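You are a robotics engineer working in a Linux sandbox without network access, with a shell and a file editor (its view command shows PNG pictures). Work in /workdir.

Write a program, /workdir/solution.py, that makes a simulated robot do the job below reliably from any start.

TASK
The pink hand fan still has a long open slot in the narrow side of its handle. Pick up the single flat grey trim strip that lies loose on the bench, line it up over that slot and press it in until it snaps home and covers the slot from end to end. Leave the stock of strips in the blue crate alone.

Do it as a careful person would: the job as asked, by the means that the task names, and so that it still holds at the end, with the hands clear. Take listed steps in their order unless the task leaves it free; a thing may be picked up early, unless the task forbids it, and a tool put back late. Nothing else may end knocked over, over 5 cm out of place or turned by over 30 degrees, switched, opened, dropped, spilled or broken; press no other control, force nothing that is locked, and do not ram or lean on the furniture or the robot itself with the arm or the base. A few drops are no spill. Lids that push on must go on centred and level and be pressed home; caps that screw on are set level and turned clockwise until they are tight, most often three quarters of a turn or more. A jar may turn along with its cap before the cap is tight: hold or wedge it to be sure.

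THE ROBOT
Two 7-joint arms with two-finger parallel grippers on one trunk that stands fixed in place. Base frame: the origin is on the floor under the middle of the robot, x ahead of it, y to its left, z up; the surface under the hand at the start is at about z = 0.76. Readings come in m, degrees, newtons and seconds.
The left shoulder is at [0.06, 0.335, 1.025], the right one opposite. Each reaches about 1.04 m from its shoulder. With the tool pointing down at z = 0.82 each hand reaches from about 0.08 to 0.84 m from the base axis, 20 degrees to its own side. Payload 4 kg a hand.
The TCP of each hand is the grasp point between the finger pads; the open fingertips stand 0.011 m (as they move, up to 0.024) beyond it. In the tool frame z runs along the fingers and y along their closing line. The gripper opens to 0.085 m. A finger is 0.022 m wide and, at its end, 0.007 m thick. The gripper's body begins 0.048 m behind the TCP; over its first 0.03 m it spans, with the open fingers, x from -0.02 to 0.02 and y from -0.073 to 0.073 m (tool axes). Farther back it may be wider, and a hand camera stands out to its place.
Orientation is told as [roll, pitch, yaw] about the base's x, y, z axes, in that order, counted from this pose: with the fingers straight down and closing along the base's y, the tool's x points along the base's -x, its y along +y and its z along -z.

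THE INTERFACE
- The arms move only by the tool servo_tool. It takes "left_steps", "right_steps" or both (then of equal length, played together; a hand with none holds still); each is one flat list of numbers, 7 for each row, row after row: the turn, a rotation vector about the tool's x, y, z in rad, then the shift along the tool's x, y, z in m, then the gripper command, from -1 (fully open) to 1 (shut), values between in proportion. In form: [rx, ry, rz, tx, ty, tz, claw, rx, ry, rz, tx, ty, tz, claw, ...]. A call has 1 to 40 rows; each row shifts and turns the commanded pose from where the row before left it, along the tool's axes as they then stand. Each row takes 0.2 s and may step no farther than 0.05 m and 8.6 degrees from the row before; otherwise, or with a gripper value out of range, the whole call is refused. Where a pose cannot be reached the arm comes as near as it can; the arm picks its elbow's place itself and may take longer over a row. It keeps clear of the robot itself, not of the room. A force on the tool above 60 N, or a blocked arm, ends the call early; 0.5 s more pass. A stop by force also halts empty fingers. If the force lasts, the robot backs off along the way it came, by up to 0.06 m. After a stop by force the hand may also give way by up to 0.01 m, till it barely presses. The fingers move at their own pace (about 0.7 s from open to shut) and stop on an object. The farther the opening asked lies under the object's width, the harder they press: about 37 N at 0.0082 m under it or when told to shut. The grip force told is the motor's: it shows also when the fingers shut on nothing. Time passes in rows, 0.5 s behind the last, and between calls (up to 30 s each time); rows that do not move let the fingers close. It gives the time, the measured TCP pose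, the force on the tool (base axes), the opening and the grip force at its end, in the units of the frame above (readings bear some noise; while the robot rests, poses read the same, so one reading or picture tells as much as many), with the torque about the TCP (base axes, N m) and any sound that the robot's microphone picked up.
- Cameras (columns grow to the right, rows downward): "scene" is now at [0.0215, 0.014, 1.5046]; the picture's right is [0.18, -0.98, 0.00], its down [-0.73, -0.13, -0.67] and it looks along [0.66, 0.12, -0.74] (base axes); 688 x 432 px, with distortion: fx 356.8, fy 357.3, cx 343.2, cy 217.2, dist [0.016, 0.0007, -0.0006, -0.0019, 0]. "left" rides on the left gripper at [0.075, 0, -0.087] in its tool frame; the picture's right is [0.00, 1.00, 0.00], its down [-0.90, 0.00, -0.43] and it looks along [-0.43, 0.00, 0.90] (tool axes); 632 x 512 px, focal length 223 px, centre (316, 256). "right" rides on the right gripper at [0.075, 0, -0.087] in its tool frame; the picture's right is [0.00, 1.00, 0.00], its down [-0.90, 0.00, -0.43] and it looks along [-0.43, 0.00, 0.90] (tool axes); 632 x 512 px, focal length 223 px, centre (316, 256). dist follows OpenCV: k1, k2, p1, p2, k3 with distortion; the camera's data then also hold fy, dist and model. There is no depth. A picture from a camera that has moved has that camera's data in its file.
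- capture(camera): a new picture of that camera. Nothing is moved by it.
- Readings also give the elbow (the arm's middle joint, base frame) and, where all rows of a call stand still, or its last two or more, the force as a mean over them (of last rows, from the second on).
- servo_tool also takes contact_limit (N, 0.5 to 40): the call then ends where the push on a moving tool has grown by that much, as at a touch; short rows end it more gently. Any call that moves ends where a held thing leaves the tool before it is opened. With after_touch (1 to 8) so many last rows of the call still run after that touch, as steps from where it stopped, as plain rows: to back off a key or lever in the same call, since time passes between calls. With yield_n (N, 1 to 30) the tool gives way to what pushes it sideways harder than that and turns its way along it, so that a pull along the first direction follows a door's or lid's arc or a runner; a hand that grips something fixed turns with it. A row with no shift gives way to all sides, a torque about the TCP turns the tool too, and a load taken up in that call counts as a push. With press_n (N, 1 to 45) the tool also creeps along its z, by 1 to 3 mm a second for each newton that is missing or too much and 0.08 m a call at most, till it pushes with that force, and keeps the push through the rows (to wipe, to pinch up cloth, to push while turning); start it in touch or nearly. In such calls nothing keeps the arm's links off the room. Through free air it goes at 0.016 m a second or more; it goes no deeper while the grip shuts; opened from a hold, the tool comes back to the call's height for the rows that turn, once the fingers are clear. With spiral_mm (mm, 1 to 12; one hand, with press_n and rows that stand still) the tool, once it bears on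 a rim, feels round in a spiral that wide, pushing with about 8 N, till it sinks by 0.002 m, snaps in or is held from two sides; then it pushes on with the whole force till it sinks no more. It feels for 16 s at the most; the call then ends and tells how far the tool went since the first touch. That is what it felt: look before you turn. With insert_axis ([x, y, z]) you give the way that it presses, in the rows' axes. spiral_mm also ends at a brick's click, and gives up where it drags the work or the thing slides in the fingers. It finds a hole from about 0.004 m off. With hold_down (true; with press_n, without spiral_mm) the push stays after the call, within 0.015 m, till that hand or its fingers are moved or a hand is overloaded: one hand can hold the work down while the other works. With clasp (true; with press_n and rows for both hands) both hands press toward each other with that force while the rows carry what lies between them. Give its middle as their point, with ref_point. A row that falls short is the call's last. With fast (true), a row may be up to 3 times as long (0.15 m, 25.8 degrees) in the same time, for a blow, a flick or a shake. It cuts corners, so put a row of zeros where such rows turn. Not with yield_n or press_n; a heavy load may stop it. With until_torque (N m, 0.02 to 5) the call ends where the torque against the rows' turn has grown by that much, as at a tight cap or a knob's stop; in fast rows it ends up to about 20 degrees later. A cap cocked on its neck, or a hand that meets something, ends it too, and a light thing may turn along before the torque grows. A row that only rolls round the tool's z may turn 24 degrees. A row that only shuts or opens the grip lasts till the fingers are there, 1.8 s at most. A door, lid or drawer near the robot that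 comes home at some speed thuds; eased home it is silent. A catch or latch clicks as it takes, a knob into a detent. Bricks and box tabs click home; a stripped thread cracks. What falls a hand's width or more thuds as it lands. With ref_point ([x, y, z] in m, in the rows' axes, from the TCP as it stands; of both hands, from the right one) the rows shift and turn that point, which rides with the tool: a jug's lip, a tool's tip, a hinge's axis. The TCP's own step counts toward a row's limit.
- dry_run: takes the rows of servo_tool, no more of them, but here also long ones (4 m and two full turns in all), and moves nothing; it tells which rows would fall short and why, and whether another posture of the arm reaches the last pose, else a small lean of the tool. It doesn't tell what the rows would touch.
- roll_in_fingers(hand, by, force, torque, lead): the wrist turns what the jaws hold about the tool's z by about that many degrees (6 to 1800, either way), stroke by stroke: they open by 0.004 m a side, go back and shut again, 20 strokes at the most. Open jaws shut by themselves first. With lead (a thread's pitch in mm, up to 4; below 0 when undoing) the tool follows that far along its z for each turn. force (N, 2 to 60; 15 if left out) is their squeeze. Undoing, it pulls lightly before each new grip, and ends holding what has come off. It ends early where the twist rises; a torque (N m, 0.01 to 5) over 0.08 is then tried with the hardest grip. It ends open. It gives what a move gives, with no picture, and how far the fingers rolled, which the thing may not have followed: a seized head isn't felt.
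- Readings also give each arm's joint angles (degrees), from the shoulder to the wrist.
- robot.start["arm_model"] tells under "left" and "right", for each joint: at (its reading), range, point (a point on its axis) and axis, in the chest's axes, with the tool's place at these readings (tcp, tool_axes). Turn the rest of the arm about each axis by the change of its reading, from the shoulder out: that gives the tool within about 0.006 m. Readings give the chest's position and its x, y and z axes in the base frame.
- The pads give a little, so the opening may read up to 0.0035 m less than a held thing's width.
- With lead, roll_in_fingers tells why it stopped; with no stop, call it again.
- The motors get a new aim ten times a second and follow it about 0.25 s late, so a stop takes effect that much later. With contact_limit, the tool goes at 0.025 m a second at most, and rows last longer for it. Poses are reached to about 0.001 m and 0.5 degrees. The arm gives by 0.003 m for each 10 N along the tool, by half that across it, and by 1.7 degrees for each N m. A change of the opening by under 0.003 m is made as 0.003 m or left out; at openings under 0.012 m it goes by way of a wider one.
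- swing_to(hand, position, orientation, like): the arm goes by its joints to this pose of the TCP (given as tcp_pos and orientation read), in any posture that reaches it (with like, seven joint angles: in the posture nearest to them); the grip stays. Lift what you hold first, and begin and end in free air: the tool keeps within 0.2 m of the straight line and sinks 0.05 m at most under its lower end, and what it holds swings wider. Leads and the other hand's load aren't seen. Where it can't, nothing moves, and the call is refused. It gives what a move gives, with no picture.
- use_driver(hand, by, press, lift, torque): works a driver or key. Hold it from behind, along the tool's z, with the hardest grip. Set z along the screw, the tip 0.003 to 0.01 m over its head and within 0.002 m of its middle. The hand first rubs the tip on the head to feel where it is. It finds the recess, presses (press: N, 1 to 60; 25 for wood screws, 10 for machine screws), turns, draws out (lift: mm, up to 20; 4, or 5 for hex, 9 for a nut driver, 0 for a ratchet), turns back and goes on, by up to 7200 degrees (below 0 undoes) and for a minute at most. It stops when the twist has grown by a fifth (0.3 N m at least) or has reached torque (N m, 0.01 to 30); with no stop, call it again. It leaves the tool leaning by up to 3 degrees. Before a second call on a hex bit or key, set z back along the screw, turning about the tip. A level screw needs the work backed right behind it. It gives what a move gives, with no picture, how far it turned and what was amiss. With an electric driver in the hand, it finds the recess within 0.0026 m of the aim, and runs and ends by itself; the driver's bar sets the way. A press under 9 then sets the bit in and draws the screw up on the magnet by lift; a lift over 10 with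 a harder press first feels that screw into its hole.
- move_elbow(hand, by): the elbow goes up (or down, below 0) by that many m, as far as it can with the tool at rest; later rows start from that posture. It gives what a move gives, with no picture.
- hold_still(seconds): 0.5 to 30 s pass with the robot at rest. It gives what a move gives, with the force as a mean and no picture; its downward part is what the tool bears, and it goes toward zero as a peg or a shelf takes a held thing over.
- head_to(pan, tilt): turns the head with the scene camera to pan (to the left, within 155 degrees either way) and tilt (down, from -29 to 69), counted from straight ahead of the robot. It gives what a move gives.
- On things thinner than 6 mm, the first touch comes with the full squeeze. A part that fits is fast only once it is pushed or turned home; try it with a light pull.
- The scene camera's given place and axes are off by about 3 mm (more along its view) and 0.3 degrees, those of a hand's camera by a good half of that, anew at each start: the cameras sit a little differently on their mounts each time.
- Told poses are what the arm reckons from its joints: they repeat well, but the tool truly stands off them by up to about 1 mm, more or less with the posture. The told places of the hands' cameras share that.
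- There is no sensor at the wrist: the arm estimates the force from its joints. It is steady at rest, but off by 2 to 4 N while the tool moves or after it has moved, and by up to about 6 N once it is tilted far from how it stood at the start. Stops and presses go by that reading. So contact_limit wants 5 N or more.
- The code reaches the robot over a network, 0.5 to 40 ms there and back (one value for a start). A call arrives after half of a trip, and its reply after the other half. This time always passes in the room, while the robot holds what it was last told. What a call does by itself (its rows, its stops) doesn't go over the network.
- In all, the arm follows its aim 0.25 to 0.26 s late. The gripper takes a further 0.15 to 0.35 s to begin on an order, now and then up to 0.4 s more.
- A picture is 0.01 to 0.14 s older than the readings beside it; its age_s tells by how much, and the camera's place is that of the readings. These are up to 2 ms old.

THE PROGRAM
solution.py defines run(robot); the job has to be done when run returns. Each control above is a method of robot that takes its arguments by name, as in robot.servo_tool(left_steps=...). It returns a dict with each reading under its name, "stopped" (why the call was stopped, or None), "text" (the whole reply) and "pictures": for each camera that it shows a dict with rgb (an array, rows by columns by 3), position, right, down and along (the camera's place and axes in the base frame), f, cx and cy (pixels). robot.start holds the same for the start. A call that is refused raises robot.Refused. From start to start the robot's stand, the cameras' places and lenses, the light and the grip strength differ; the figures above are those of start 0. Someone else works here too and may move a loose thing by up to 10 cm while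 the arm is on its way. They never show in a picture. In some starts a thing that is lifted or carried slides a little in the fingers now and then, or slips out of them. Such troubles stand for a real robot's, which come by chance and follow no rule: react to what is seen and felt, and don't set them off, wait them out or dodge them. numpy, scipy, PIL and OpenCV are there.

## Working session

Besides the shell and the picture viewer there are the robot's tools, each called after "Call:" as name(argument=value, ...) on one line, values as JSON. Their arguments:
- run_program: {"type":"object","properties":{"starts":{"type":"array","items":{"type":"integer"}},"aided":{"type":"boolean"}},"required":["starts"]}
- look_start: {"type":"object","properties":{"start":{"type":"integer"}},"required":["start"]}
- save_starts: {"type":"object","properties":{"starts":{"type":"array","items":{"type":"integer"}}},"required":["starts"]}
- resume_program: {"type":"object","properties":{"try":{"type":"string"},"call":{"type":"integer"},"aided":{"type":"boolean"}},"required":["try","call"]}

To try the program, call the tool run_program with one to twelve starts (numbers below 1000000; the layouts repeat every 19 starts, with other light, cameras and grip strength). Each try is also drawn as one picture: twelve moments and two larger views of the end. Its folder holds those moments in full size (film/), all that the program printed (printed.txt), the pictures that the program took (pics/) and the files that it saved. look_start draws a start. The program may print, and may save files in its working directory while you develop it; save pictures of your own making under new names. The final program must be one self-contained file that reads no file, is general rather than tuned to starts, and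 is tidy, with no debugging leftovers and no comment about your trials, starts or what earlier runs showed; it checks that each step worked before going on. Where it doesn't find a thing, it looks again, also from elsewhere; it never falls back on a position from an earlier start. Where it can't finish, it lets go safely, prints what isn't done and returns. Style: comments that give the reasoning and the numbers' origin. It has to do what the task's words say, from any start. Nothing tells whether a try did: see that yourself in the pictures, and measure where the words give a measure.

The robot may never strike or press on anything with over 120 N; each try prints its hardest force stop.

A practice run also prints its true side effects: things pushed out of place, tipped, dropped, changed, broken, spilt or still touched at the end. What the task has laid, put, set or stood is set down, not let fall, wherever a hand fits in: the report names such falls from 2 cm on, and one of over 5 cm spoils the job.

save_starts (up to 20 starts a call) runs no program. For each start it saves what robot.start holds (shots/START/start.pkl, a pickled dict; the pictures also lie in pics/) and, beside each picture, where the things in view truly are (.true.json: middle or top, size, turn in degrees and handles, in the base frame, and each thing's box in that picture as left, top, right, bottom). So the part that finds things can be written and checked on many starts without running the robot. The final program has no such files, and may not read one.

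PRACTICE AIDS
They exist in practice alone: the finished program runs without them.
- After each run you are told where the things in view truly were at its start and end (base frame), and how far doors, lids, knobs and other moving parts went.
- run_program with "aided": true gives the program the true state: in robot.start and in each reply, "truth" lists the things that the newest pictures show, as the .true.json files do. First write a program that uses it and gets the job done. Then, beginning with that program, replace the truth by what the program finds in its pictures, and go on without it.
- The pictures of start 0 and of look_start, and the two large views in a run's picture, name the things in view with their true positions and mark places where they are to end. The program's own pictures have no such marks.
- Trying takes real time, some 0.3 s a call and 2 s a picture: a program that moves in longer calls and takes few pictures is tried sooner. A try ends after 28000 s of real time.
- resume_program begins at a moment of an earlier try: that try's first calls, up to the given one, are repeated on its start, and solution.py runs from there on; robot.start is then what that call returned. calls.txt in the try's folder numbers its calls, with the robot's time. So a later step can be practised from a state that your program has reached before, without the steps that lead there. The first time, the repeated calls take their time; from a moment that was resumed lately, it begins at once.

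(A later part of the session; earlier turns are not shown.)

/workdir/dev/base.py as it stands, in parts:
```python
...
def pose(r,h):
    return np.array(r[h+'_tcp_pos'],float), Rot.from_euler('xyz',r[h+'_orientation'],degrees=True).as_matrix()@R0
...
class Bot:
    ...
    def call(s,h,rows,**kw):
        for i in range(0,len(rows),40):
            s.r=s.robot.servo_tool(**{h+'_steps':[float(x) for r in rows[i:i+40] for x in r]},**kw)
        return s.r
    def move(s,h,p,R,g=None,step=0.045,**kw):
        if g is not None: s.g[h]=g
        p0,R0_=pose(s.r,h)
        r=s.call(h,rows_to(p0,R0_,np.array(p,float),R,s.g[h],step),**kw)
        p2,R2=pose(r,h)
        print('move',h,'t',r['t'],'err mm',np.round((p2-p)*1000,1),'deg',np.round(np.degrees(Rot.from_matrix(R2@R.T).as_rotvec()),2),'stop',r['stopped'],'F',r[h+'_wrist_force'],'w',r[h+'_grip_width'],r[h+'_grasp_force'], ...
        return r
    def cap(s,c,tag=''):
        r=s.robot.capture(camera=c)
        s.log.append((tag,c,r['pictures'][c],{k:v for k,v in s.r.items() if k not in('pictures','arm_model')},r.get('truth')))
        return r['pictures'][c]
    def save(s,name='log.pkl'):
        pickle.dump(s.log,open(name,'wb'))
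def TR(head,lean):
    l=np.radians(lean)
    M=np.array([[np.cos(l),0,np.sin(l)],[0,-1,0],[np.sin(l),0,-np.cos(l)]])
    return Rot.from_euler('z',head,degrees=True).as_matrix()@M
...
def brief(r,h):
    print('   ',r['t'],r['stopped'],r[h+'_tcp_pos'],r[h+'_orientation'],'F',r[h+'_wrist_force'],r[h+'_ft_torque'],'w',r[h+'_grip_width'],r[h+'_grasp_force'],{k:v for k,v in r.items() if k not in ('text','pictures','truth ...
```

View /tmp/a.png

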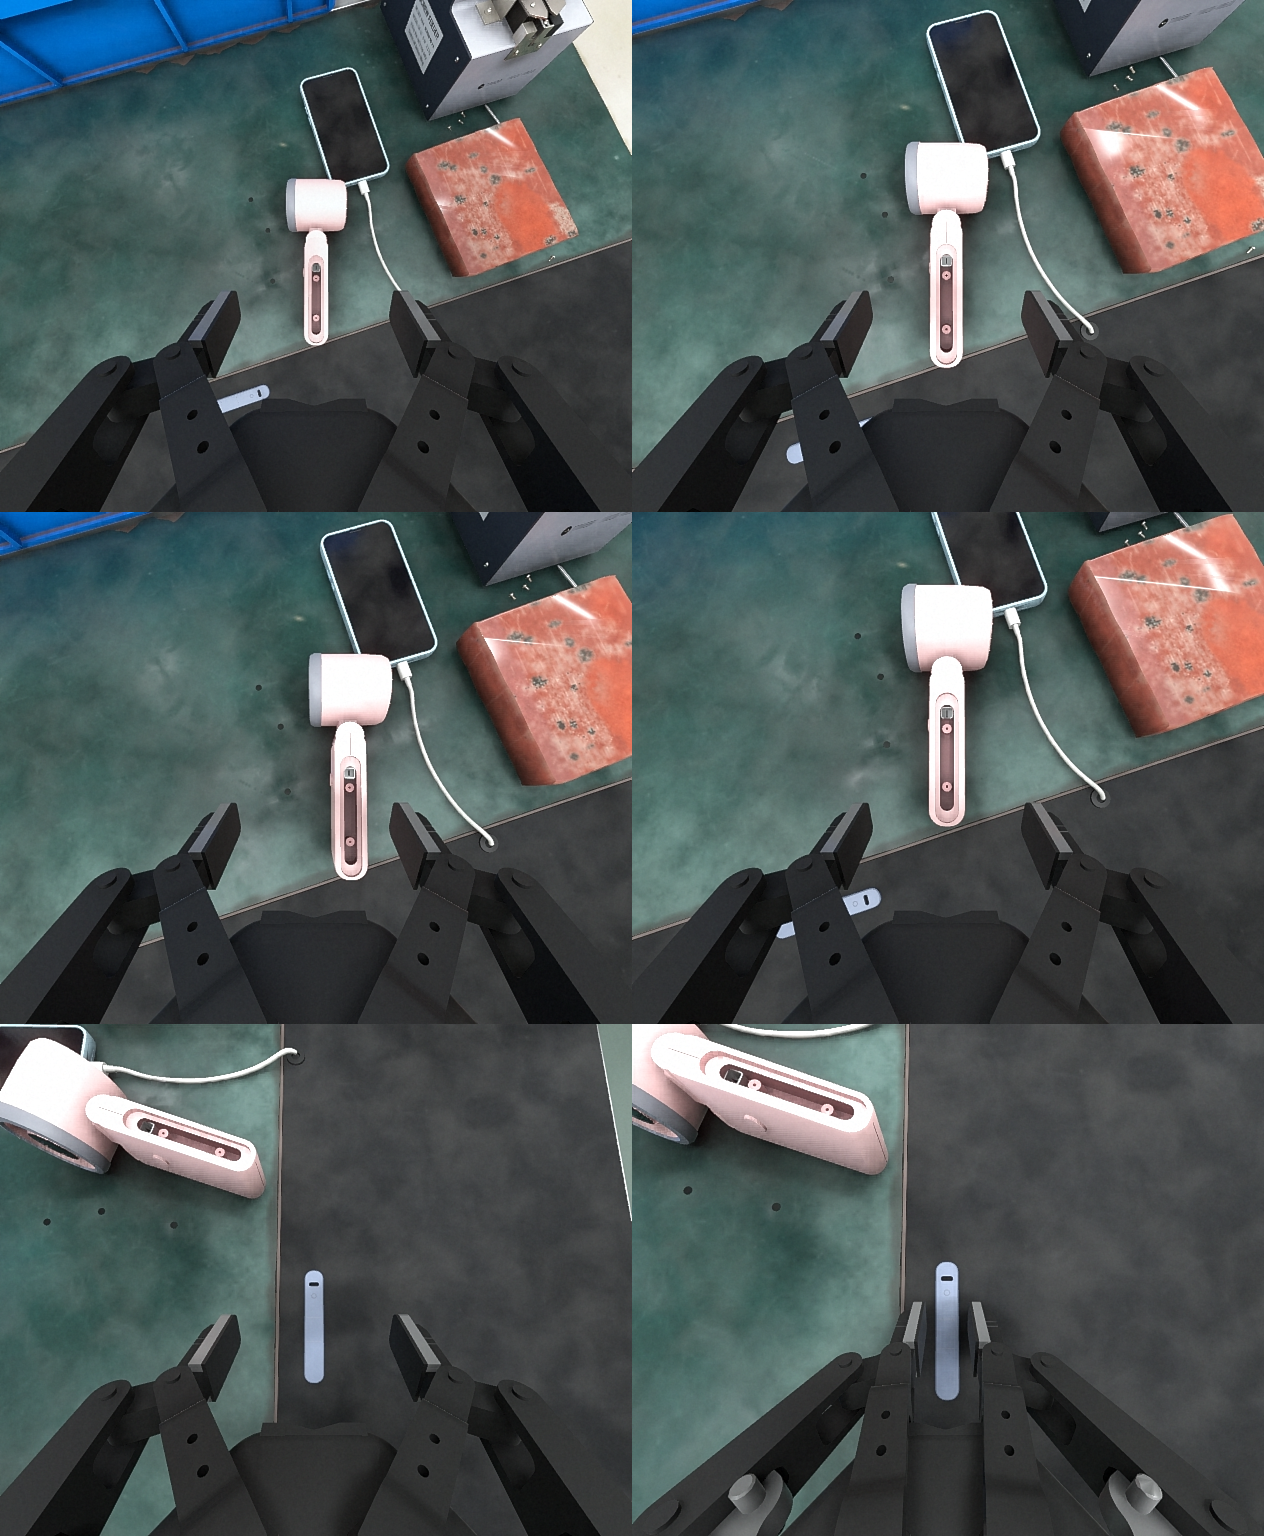

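View /workdir/runs/003_start0/film.png

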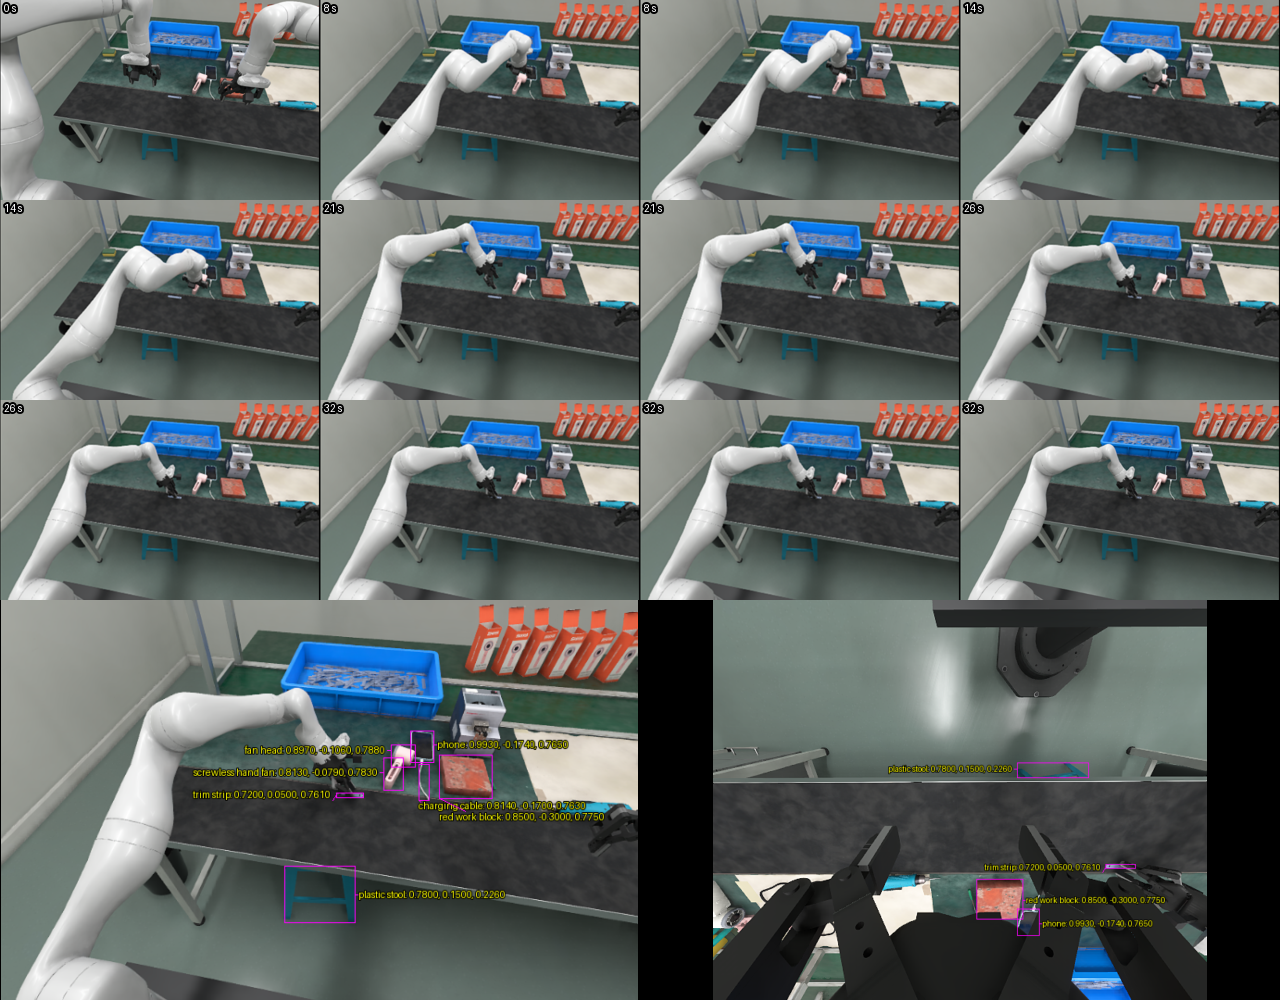

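```bash
cd /workdir; cat dev/base.py > solution.py; cat >> solution.py <<'EOF'
def run(robot):
    b=Bot(robot); h='left'
    fan=np.array([0.813,-0.079,0.783]); st=np.array([0.72,0.05,0.761])
    d=np.array([np.cos(np.radians(-18)),np.sin(np.radians(-18)),0]); s=np.array([-d[1],d[0],0]); up=np.array([0,0,1.])
    top=fan+[0,0,0.02]-0.01*d
    C=np.array([-0.011,0,0.024])
    def at(pt,head,lean,**kw):
        R=TR(head,lean); return b.move(h,pt-R@C,R,**kw)
    p,R=pose(b.r,h)
    b.move(h,p+[0,0,0.0005],R,g=0.4)
    for g in (0.55,0.8):
        brief(b.call(h,[[0]*6+[g]]),h); b.cap(h,'close')
    b.g[h]=0.8
    b.move(h,p+[0,0,0.01],R,step=0.004); b.cap(h,'lift')
    b.move(h,p+[0,0,0.07],R,step=0.02); b.cap(h,'lift')
    at(top+[0,0,0.03],-18,35); b.cap(h,'over')
    for dd,ss,uu in [(0,0.03,0.01),(0,-0.03,0.01),(0,0,0.01),(0,0,0.004)]:
        at(top+dd*d+ss*s+uu*up,-18,35); b.cap(h,'fan')
    b.save()
EOF
cat > dev/rect.py <<'EOF'
import numpy as np, cv2, pickle
from scipy.spatial.transform import Rotation as Rot
def proj(p,X):
    d=X-p['position']; z=d@p['along']
    return np.stack([p['cx']+p['f']*(d@p['right'])/z,p['cy']+p['f']*(d@p['down'])/z],-1)
def rect(p,o,R,xr,yr,res):
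    xs=np.arange(xr[0],xr[1],res); ys=np.arange(yr[1],yr[0],-res)
    X=o+xs[None,:,None]*R[:,0]+ys[:,None,None]*R[:,1]
    uv=proj(p,X).astype(np.float32)
    return cv2.remap(p['rgb'],uv[...,0],uv[...,1],cv2.INTER_CUBIC)[:,:,::-1].copy()
EOF
python3 -c "
import sys; sys.path.insert(0,'dev')
from rect import *
L=pickle.load(open('runs/003_start0/log.pkl','rb'))
R=Rot.from_euler('ZY',[-18,-3],degrees=True).as_matrix(); o=np.array([0.813,-0.079,0.783])+R[:,2]*0.02
out=[]
for i in (1,2,3,5,6):
    im=rect(L[i][2],o,R,(-0.065,0.065),(-0.015,0.015),0.0001)
    for k in range(0,1300,100): cv2.line(im,(k+50,0),(k+50,12),(0,255,255),1)
    out.append(im)
cv2.imwrite('/tmp/a.png',np.vstack(out))
"
```

```text
(no output)
```

Call:
resume_program(try="003_start0", call=33, aided=true)

```text
start 0: the program ran to its end; ended at 45 s after 19 calls; force stops 0; side effects: strip is still touched; picture: runs/004_start0/film.png
truly, at the start (base frame, m): screwless hand fan middle [0.813, -0.079, 0.783], turned -18.0 degrees; trim strip middle [0.72, 0.05, 0.761], turned -90.0 degrees; charging cable middle [0.814, -0.17, 0.763]; red work block middle [0.85, -0.3, 0.775], turned -88.0 degrees
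truly, at the end (base frame, m): screwless hand fan middle [0.813, -0.079, 0.783], turned -18.0 degrees; trim strip middle [0.803, -0.075, 0.808], turned -17.0 degrees; fan head middle [0.897, -0.106, 0.788], turned to 0.0 degrees (shut 0.0, open 80.0); charging cable middle [0.814, -0.17, 0.763]; charging plug middle [0.91, -0.172, 0.765], turned -91.0 degrees; phone middle [0.993, -0.174, 0.765], turned -91.0 degrees; red work block middle [0.85, -0.3, 0.775], turned -88.0 degrees; small screwdriver middle [0.891, -0.375, 0.764], turned -78.0 degrees; screw feeder middle [1.055, -0.341, 0.836], turned -90.0 degrees; driver bit middle [0.753, -0.511, 0.777], turned to -0.0 degrees (shut 0.0, open 360.0)
truly, parts that move: fan head turns from 0 (shut) to 80 (open) degrees: 0 at the start, 0 to 0 on the way, 0 at the end; driver bit turns from 0 (shut) to 360 (open) degrees: -0 at the start, -0 to -0 on the way, -0 at the end; fan button slides from 0 (shut) to 1 (open) mm: -0 at the start, -0 to -0 on the way, -0 at the end
move left t 32.7 err mm [-1.3 -0.4 -0.6] deg [0. 0. 0.] stop None F [2.6, 0.6, 0.4] w 0.0256 0.6 q [-0.7, 71.0, -31.5, 48.0, -2.3, 58.7, 82.1] []
    33.8 None [0.72, 0.0531, 0.7861] [0.2, 32.0, 90.0] F [2.4, 1.1, -0.9] [-0.37, 0.31, -0.08] w 0.0188 0.1 {}
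    35.0 None [0.7204, 0.0532, 0.7864] [0.2, 32.0, 90.0] F [2.6, 1.1, -0.9] [-0.41, 0.33, -0.11] w 0.0144 21.9 {}
move left t 36.2 err mm [-0.7 -0.3 -0.4] deg [0. 0. 0.] stop None F [1.5, 1.3, -2.2] w 0.0144 22.0 q [-0.7, 70.3, -31.5, 47.7, -2.4, 59.5, 81.7] []
move left t 37.5 err mm [-0.2 -0.5  0.3] deg [ 0.1  0.  -0. ] stop None F [1.2, -0.2, -0.9] w 0.0144 21.6 q [-0.3, 66.0, -31.7, 45.2, -2.8, 65.4, 79.1] []
move left t 40.9 err mm [0.4 1.8 0. ] deg [-0.06 -0.19 -0.  ] stop None F [2.2, 0.2, -0.2] w 0.0144 22.2 q [36.6, 62.4, 15.2, 48.4, -7.7, 35.7, -10.7] []
move left t 41.7 err mm [-0.4 -1.   1.7] deg [-0.14 -0.17  0.04] stop None F [1.1, 0.6, 0.4] w 0.0144 22.5 q [33.9, 62.7, 13.5, 51.3, -8.1, 32.2, -8.0] []
move left t 42.9 err mm [ 0.8  0.8 -1.6] deg [ 0.14  0.16 -0.04] stop None F [0.4, 0.8, 0.2] w 0.0144 21.9 q [39.1, 65.6, 16.4, 45.2, -7.4, 36.6, -14.0] []
move left t 43.8 err mm [-0.5 -0.6  0.2] deg [ 0.14  0.16 -0.04] stop None F [0.8, -0.3, -0.3] w 0.0144 21.7 q [36.7, 64.0, 15.0, 48.4, -7.6, 34.6, -11.1] []
move left t 44.9 err mm [ 0.1  0.8 -0.4] deg [-0.19 -0.05  0.29] stop None F [0.9, -0.1, 0.1] w 0.0144 22.5 q [36.7, 64.3, 15.0, 49.3, -7.7, 33.0, -11.4] []
```

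View /tmp/a.png

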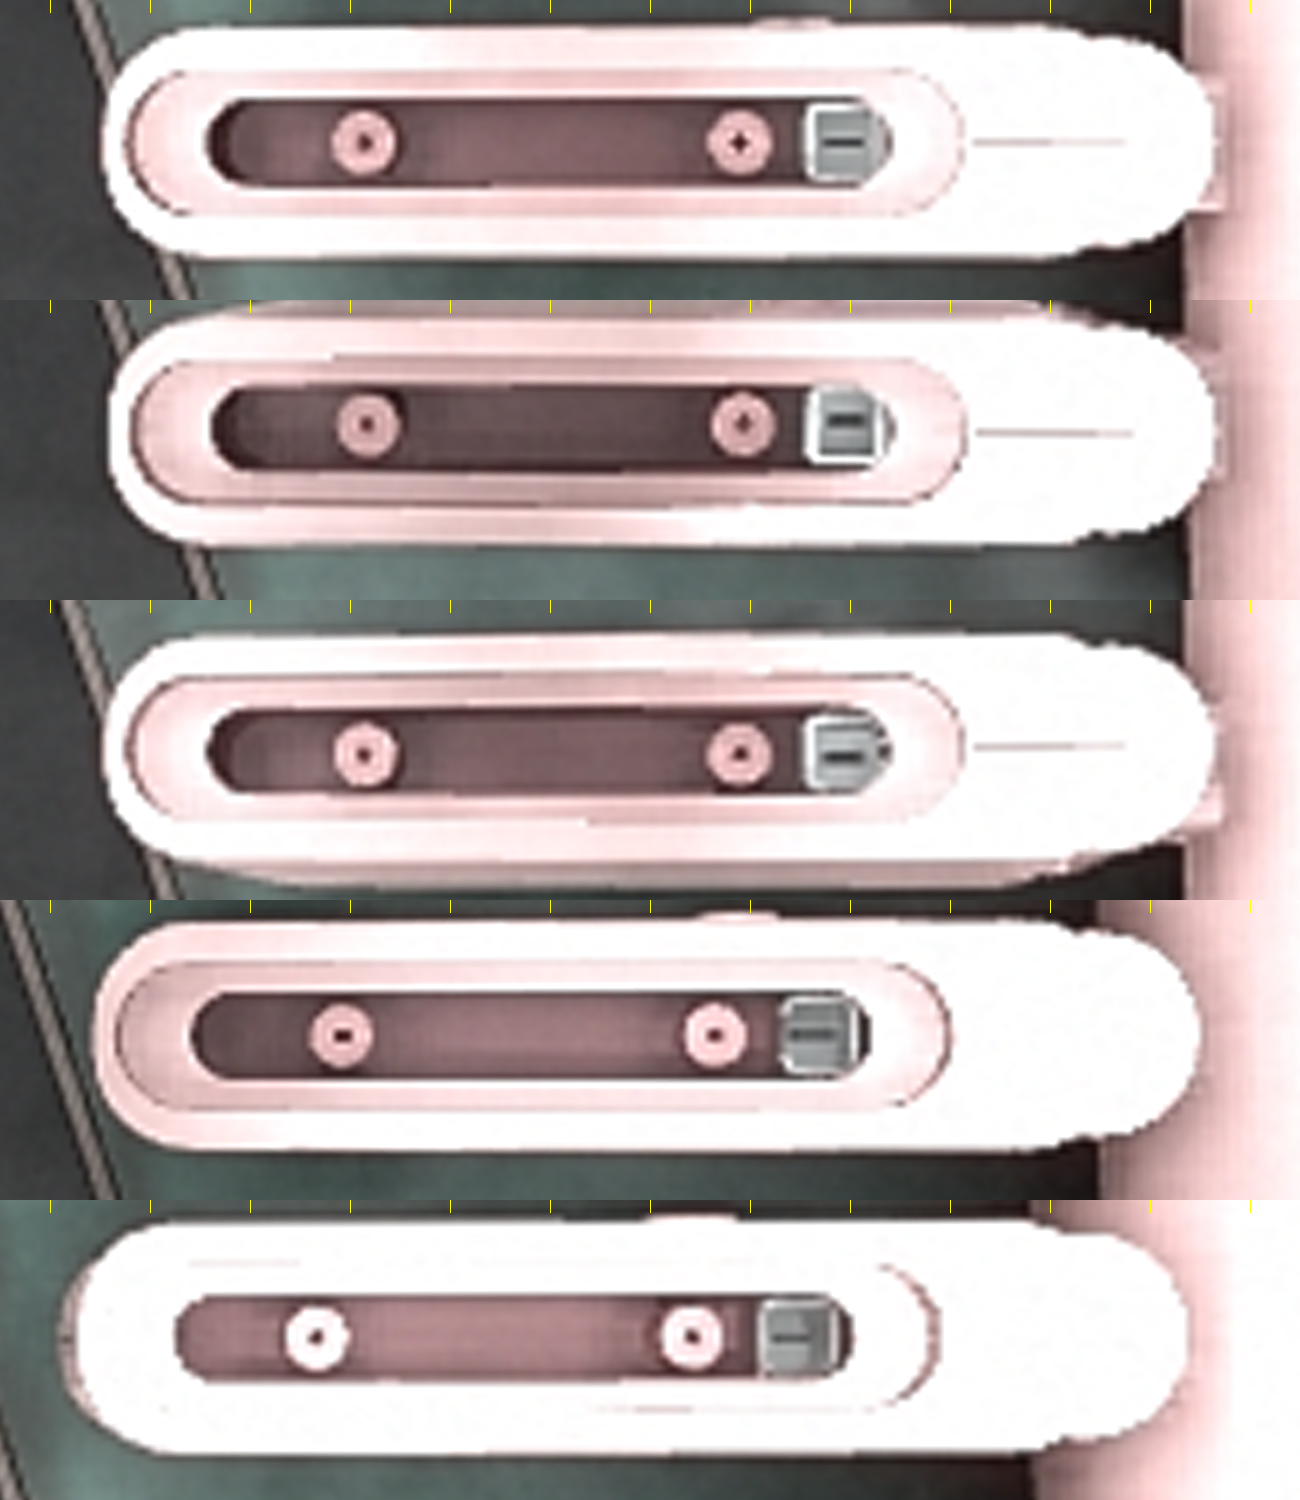

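```bash
cd /workdir; python3 -c "
import pickle,cv2,numpy as np
L=pickle.load(open('runs/004_start0/log.pkl','rb'))
ims=[l[2]['rgb'][:,:,::-1] for l in L]
print(len(ims))
z=lambda im: cv2.resize(im[190:410,246:386],None,fx=2.6,fy=2.6,interpolation=cv2.INTER_CUBIC)
cv2.imwrite('/tmp/a.png',np.vstack([np.hstack([z(ims[i]) for i in (0,1,2,4)]),np.hstack([z(ims[i]) for i in (5,6,7,8)])]))
for l in L: print([t for t in l[4] if t['name']=='trim strip'])
"
```

```text
9
[{'name': 'trim strip', 'centre': [0.72, 0.05, 0.761], 'size': [0.085, 0.014, 0.002], 'yaw': -90.0, 'tilt': 0, 'foot_top_z': [0.76, 0.762]}]
[{'name': 'trim strip', 'centre': [0.72, 0.05, 0.762], 'size': [0.085, 0.014, 0.002], 'yaw': -90.0, 'tilt': 0, 'foot_top_z': [0.76, 0.763]}]
[{'name': 'trim strip', 'centre': [0.719, 0.05, 0.771], 'size': [0.085, 0.014, 0.002], 'yaw': -90.0, 'tilt': 0, 'foot_top_z': [0.77, 0.772]}]
[{'name': 'trim strip', 'centre': [0.72, 0.05, 0.831], 'size': [0.085, 0.014, 0.002], 'yaw': -90.0, 'tilt': 0, 'foot_top_z': [0.83, 0.832]}]
[{'name': 'trim strip', 'centre': [0.804, -0.074, 0.834], 'size': [0.085, 0.014, 0.002], 'yaw': -18.0, 'tilt': 3, 'foot_top_z': [0.831, 0.838]}]
[{'name': 'trim strip', 'centre': [0.812, -0.047, 0.815], 'size': [0.085, 0.014, 0.002], 'yaw': -18.0, 'tilt': 3, 'foot_top_z': [0.812, 0.819]}]
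[{'name': 'trim strip', 'centre': [0.795, -0.103, 0.813], 'size': [0.085, 0.014, 0.002], 'yaw': -18.0, 'tilt': 3, 'foot_top_z': [0.809, 0.816]}]
[{'name': 'trim strip', 'centre': [0.803, -0.075, 0.814], 'size': [0.085, 0.014, 0.002], 'yaw': -18.0, 'tilt': 3, 'foot_top_z': [0.811, 0.818]}]
[{'name': 'trim strip', 'centre': [0.803, -0.075, 0.808], 'size': [0.085, 0.014, 0.002], 'yaw': -18.0, 'tilt': 3, 'foot_top_z': [0.804, 0.811]}]
```

View /tmp/a.png

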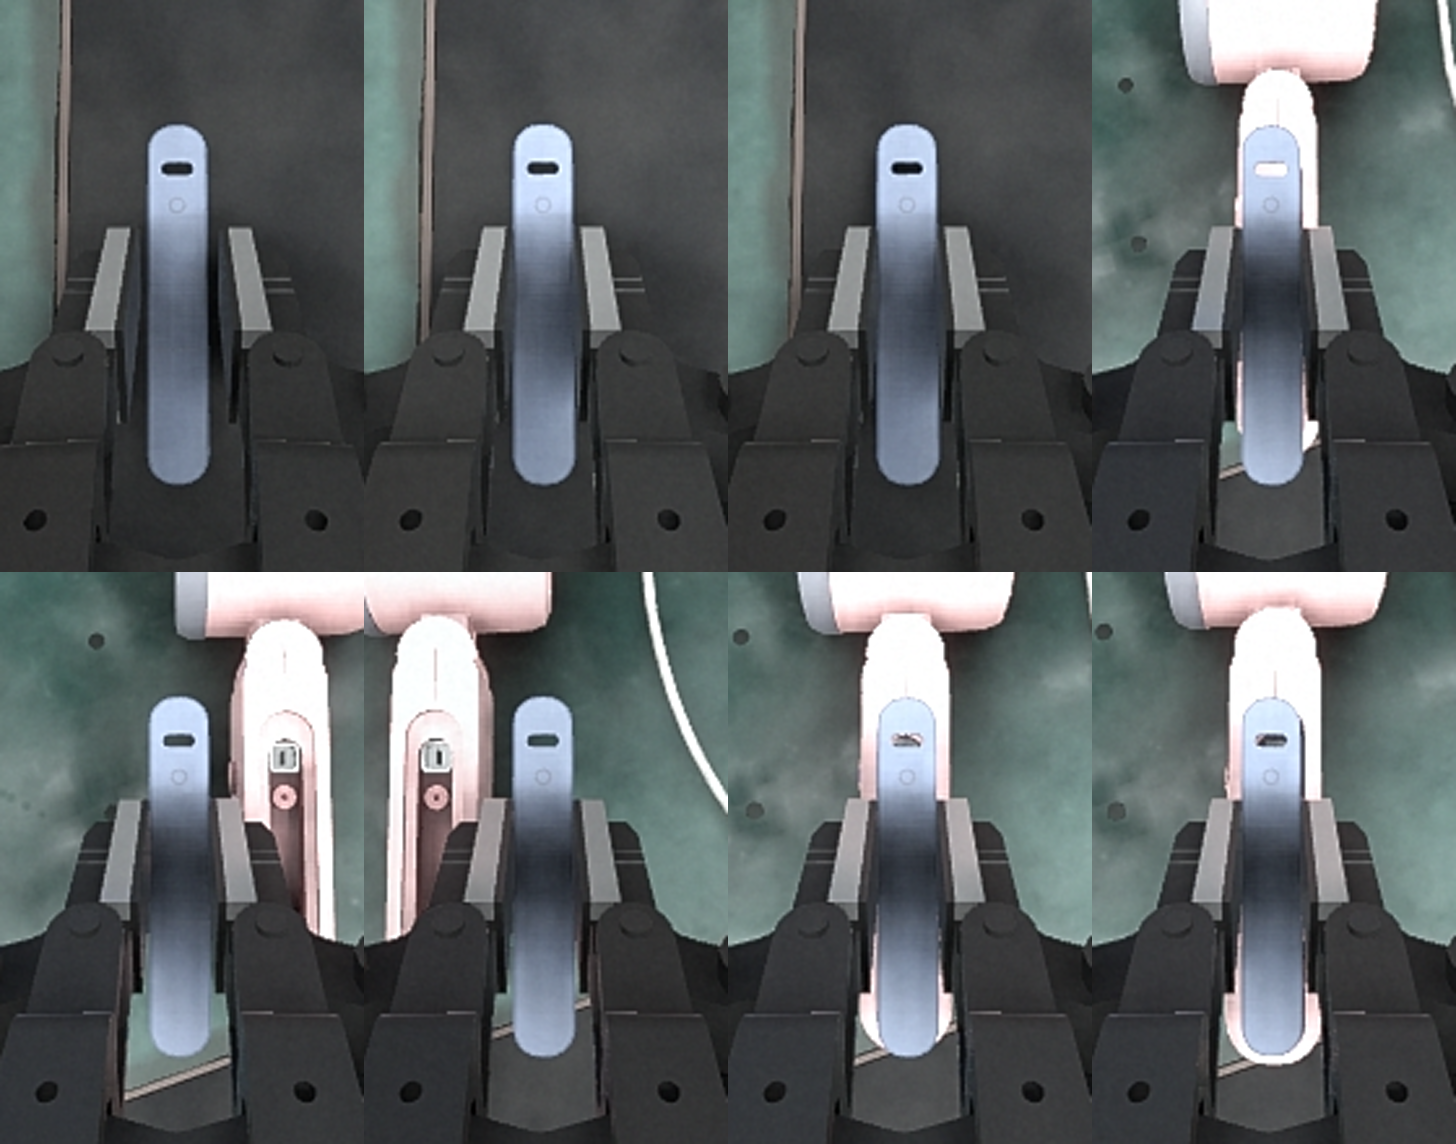

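```bash
cd /workdir; python3 -c "
import pickle
for i in range(19):
    s=pickle.load(open(f'shots/{i}/start.pkl','rb'))
    print(i,[(c,p['rgb'].shape[:2],p['f'],p['cx'],p['cy'],p.get('dist'),) for c,p in s['pictures'].items()], s['chest position'])
" | cut -c1-260
cat > dev/calib.py <<'EOF'
import sys; sys.path.insert(0,'dev')
from rect import *
from scipy.optimize import least_squares
from scipy.ndimage import gaussian_filter1d
def stad(L,W,x0=0,z=0,ns=30,nc=13):
    r=W/2;a=L/2-r;P=[];T=[]
    for x in np.linspace(-a,a,ns): P+= [(x,r),(x,-r)]; T+=[(-1,0),(1,0)]
    for t in np.linspace(-1.4,1.4,nc):
        P+=[(a+r*np.cos(t),r*np.sin(t)),(-a-r*np.cos(t),-r*np.sin(t))]; T+=[(-np.sin(t),np.cos(t)),(np.sin(t),-np.cos(t))]
    P=np.c_[np.array(P)+[x0,0],np.full(len(P),z)]; T=np.c_[np.array(T),np.zeros(len(T))]
    return P,T
def edges(p,X,T,sign,search):
    g=p['rgb'].astype(np.float32).mean(2)
    uv=proj(p,X); t=proj(p,X+1e-4*T)-uv; t/=np.linalg.norm(t,axis=1)[:,None]
    n=np.c_[-t[:,1],t[:,0]]
    s=np.arange(-search-2,search+2.01,0.25)
    prof=0
    for k in (-0.7,0,0.7):
        q=(uv[:,None]+n[:,None]*s[None,:,None]+k*t[:,None]).astype(np.float32)
        prof=prof+cv2.remap(g,q[...,0],q[...,1],cv2.INTER_CUBIC)/3
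    d=gaussian_filter1d(prof,2.0,axis=1,order=1)*4*sign
    i=np.argmax(d[:,8:-8],1)+8; k=np.arange(len(i))
    a,b,c=d[k,i-1],d[k,i],d[k,i+1]
    off=s[i]+0.25*np.clip(0.5*(a-c)/np.minimum(a-2*b+c,-1e-6),-1,1)
    return uv+n*off[:,None],n,b
def fit(pics,o,R,shapes,par0,free_cam=False):
    # params: 3 pos, 2 rot (yaw,pitch), shape params
    x=np.r_[0,0,0,0,0,par0]
    def world(x):
        Rx=R@Rot.from_euler('ZY',x[3:5],degrees=True).as_matrix()
        return [(o+x[:3]*1e-3+(P*1e-3)@Rx.T,T@Rx.T,sg) for P,T,sg in shapes(x[5:])]
    for search in (4,3,2,1.5,1.5):
        W=world(x); M=[[edges(p,X,T,sg,search) for X,T,sg in W] for p in pics]
        def res(x):
            W=world(x); out=[]
            for p,m in zip(pics,M):
                for (X,T,sg),(e,n,st) in zip(W,m): out.append(((proj(p,X)-e)*n).sum(1)*(st>8))
            return np.concatenate(out)
        x=least_squares(res,x,loss='soft_l1',f_scale=0.2).x
    r=res(x).reshape(len(pics),-1)
    return x,r
if __name__=='__main__':
  np.set_printoptions(precision=2,suppress=True,linewidth=200)
  for run,idx,c in (('003_start0',[0,1,2,3,4,5,6],0.813),('002_start1',[0,1,2,3,4,5],0.713)):
    L=pickle.load(open(f'runs/{run}/log.pkl','rb'))
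    R=Rot.from_euler('ZY',[-18,-3],degrees=True).as_matrix(); o=np.array([c,-0.079,0.783])+R@[-0.0105,0,0.018]
    def shapes(q):
        P,T=stad(q[0],q[1]); 
        P2,T2=stad(q[2],q[3],x0=q[4],z=q[5]); k=P2[:,0]<30
        return [(P,T,1),(P2[k],T2[k],-1)]
    pics=[L[i][2] for i in idx]
    x,r=fit(pics,o,R,shapes,[69,9,90,24,0,2])
    print(run,x,'med res',np.median(np.abs(r),axis=1))
    Rx=R@Rot.from_euler('ZY',x[3:5],degrees=True).as_matrix(); ox=o+x[:3]*1e-3
    out=[]
    for p in pics[1:6]:
        im=rect(p,ox+Rx[:,2]*x[10]*1e-3,Rx,(-0.055,0.075),(-0.015,0.015),0.0001)
        for k in range(0,1300,50): cv2.line(im,(k,0),(k,20 if k==550 else 10),(0,255,255),1)
        for (P,T,sg) in shapes(x[5:])[1:]+[stad(85,14)+(0,)]:
            for q in P: cv2.circle(im,(int(550+q[0]*10),int(150-q[1]*10)),1,(255,0,0),-1)
        out.append(im)
    cv2.imwrite(f'/tmp/{run}.png',np.vstack(out))
  L=pickle.load(open(f'runs/003_start0/log.pkl','rb'))
  R=Rot.from_euler('ZY',[-90,0],degrees=True).as_matrix(); o=np.array([0.72,0.05,0.762])
  x,r=fit([L[i][2] for i in range(7,14)],o,R,lambda q:[stad(q[0],q[1])+(-1,)],[85,14]); print(x,np.median(np.abs(r),axis=1))
  Rx=R@Rot.from_euler('ZY',x[3:5],degrees=True).as_matrix(); ox=o+x[:3]*1e-3
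  im=rect(L[13][2],ox,Rx,(-0.05,0.05),(-0.015,0.015),0.0001)
  for k in range(0,1000,50): cv2.line(im,(k,0),(k,20 if k==500 else 10),(0,255,255),1)
  cv2.imwrite('/tmp/b.png',im)
EOF
python3 dev/calib.py
```

```text
0 [('scene', (432, 688), 356.8, 343.2, 217.2, array([ 0.016 ,  0.0007, -0.0006, -0.0019,  0.    ])), ('right', (512, 632), 223.0, 316.0, 256.0, None), ('left', (512, 632), 223.0, 316.0, 256.0, None)] [0.0, 0.0, 1.0247]
1 [('scene', (432, 688), 330.3, 343.2, 217.2, array([ 0.016 ,  0.0007, -0.0006, -0.0019,  0.    ])), ('right', (512, 632), 223.0, 316.0, 256.0, None), ('left', (512, 632), 223.0, 316.0, 256.0, None)] [0.0001, -0.0002, 1.0248]
2 [('scene', (432, 688), 315.5, 343.2, 217.2, array([ 0.016 ,  0.0007, -0.0006, -0.0019,  0.    ])), ('right', (512, 632), 223.0, 316.0, 256.0, None), ('left', (512, 632), 223.0, 316.0, 256.0, None)] [0.0002, -0.0001, 1.025]
3 [('scene', (432, 688), 275.7, 343.2, 217.2, array([ 0.016 ,  0.0007, -0.0006, -0.0019,  0.    ])), ('right', (512, 632), 223.0, 316.0, 256.0, None), ('left', (512, 632), 223.0, 316.0, 256.0, None)] [-0.0002, 0.0001, 1.0249]
4 [('scene', (432, 688), 308.3, 343.2, 217.2, array([ 0.016 ,  0.0007, -0.0006, -0.0019,  0.    ])), ('right', (512, 632), 223.0, 316.0, 256.0, None), ('left', (512, 632), 223.0, 316.0, 256.0, None)] [-0.0001, -0.0, 1.0249]
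5 [('scene', (432, 688), 308.1, 343.2, 217.2, array([ 0.016 ,  0.0007, -0.0006, -0.0019,  0.    ])), ('right', (512, 632), 223.0, 316.0, 256.0, None), ('left', (512, 632), 223.0, 316.0, 256.0, None)] [-0.0001, 0.0001, 1.0248]
6 [('scene', (432, 688), 254.7, 343.2, 217.2, array([ 0.016 ,  0.0007, -0.0006, -0.0019,  0.    ])), ('right', (512, 632), 223.0, 316.0, 256.0, None), ('left', (512, 632), 223.0, 316.0, 256.0, None)] [0.0001, -0.0002, 1.0249]
7 [('scene', (432, 688), 273.7, 343.2, 217.2, array([ 0.016 ,  0.0007, -0.0006, -0.0019,  0.    ])), ('right', (512, 632), 223.0, 316.0, 256.0, None), ('left', (512, 632), 223.0, 316.0, 256.0, None)] [-0.0001, 0.0001, 1.0248]
8 [('scene', (432, 688), 289.6, 343.2, 217.2, array([ 0.016 ,  0.0007, -0.0006, -0.0019,  0.    ])), ('right', (512, 632), 223.0, 316.0, 256.0, None), ('left', (512, 632), 223.0, 316.0, 256.0, None)] [-0.0, -0.0, 1.0246]
9 [('scene', (432, 688), 293.7, 343.2, 217.2, array([ 0.016 ,  0.0007, -0.0006, -0.0019,  0.    ])), ('right', (512, 632), 223.0, 316.0, 256.0, None), ('left', (512, 632), 223.0, 316.0, 256.0, None)] [-0.0, 0.0, 1.0247]
10 [('scene', (432, 688), 307.5, 343.2, 217.2, array([ 0.016 ,  0.0007, -0.0006, -0.0019,  0.    ])), ('right', (512, 632), 223.0, 316.0, 256.0, None), ('left', (512, 632), 223.0, 316.0, 256.0, None)] [-0.0, -0.0001, 1.0246]
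11 [('scene', (432, 688), 300.2, 343.2, 217.2, array([ 0.016 ,  0.0007, -0.0006, -0.0019,  0.    ])), ('right', (512, 632), 223.0, 316.0, 256.0, None), ('left', (512, 632), 223.0, 316.0, 256.0, None)] [0.0001, -0.0001, 1.0249]
12 [('scene', (432, 688), 296.7, 343.2, 217.2, array([ 0.016 ,  0.0007, -0.0006, -0.0019,  0.    ])), ('right', (512, 632), 223.0, 316.0, 256.0, None), ('left', (512, 632), 223.0, 316.0, 256.0, None)] [0.0002, 0.0001, 1.0249]
13 [('scene', (432, 688), 303.0, 343.2, 217.2, array([ 0.016 ,  0.0007, -0.0006, -0.0019,  0.    ])), ('right', (512, 632), 223.0, 316.0, 256.0, None), ('left', (512, 632), 223.0, 316.0, 256.0, None)] [0.0001, -0.0001, 1.0247]
14 [('scene', (432, 688), 265.2, 343.2, 217.2, array([ 0.016 ,  0.0007, -0.0006, -0.0019,  0.    ])), ('right', (512, 632), 223.0, 316.0, 256.0, None), ('left', (512, 632), 223.0, 316.0, 256.0, None)] [0.0, -0.0001, 1.0248]
15 [('scene', (432, 688), 342.1, 343.2, 217.2, array([ 0.016 ,  0.0007, -0.0006, -0.0019,  0.    ])), ('right', (512, 632), 223.0, 316.0, 256.0, None), ('left', (512, 632), 223.0, 316.0, 256.0, None)] [-0.0, -0.0001, 1.0248]
16 [('scene', (432, 688), 271.9, 343.2, 217.2, array([ 0.016 ,  0.0007, -0.0006, -0.0019,  0.    ])), ('right', (512, 632), 223.0, 316.0, 256.0, None), ('left', (512, 632), 223.0, 316.0, 256.0, None)] [-0.0002, -0.0001, 1.0247]
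17 [('scene', (432, 688), 275.6, 343.2, 217.2, array([ 0.016 ,  0.0007, -0.0006, -0.0019,  0.    ])), ('right', (512, 632), 223.0, 316.0, 256.0, None), ('left', (512, 632), 223.0, 316.0, 256.0, None)] [-0.0, -0.0001, 1.0248]
18 [('scene', (432, 688), 297.1, 343.2, 217.2, array([ 0.016 ,  0.0007, -0.0006, -0.0019,  0.    ])), ('right', (512, 632), 223.0, 316.0, 256.0, None), ('left', (512, 632), 223.0, 316.0, 256.0, None)] [0.0002, 0.0001, 1.025]Traceback (most recent call last):
  File "/workdir/dev/calib.py", line 52, in <module>
    x,r=fit(pics,o,R,shapes,[69,9,90,24,0,2])
        ~~~^^^^^^^^^^^^^^^^^^^^^^^^^^^^^^^^^^
  File "/workdir/dev/calib.py", line 39, in fit
    x=least_squares(res,x,loss='soft_l1',f_scale=0.2).x
      ~~~~~~~~~~~~~^^^^^^^^^^^^^^^^^^^^^^^^^^^^^^^^^^
    return func(*args, **kwargs)
    result = trf(vector_fun.fun, vector_fun.jac, x0, f0, J0, lb, ub, ftol, xtol,
                 gtol, max_nfev, x_scale, loss_function, tr_solver,
                 tr_options.copy(), verbose, callback=callback_wrapped)
    return trf_no_bounds(
        fun, jac, x0, f0, J0, ftol, xtol, gtol, max_nfev, x_scale,
        loss_function, tr_solver, tr_options, verbose, callback=callback)
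    f_new = fun(x_new)
    self._update_fun()
    ~~~~~~~~~~~~~~~~^^
    self.f = self.fun_wrapped(xp_copy(self.x))
             ~~~~~~~~~~~~~~~~^^^^^^^^^^^^^^^^^
    return np.atleast_1d(self.fun(x))
                         ~~~~~~~~^^^
    return self.f(x, *self.args, **self.kwargs)
           ~~~~~~^^^^^^^^^^^^^^^^^^^^^^^^^^^^^^
  File "/workdir/dev/calib.py", line 37, in res
    for (X,T,sg),(e,n,st) in zip(W,m): out.append(((proj(p,X)-e)*n).sum(1)*(st>8))
                                                    ~~~~~~~~~^~
ValueError: operands could not be broadcast together with shapes (75,2) (69,2) 
```

```bash
cd /workdir; sed -i 's/k=P2\[:,0\]<30/k=stad(90,24)[0][:,0]<30/' dev/calib.py; python3 dev/calib.py
```

```text
003_start0 [    0.07     1.22    -5.48     0.05    -0.33    71.46     9.3  -2039.77    24.11 -1066.11     1.76] med res [0.34 0.33 0.07 0.08 0.24 0.33 0.11]
002_start1 [  -0.73   -0.12   -1.6    -0.1     0.53   71.1     9.09 -705.62   24.17 -398.85    1.17] med res [0.31 0.05 0.45 0.12 0.06 0.2 ]
[ 0.95  0.23 -4.77  0.1   0.42 84.95 14.38] [0.2  0.17 0.29 0.11 0.16 0.11 0.17]
```

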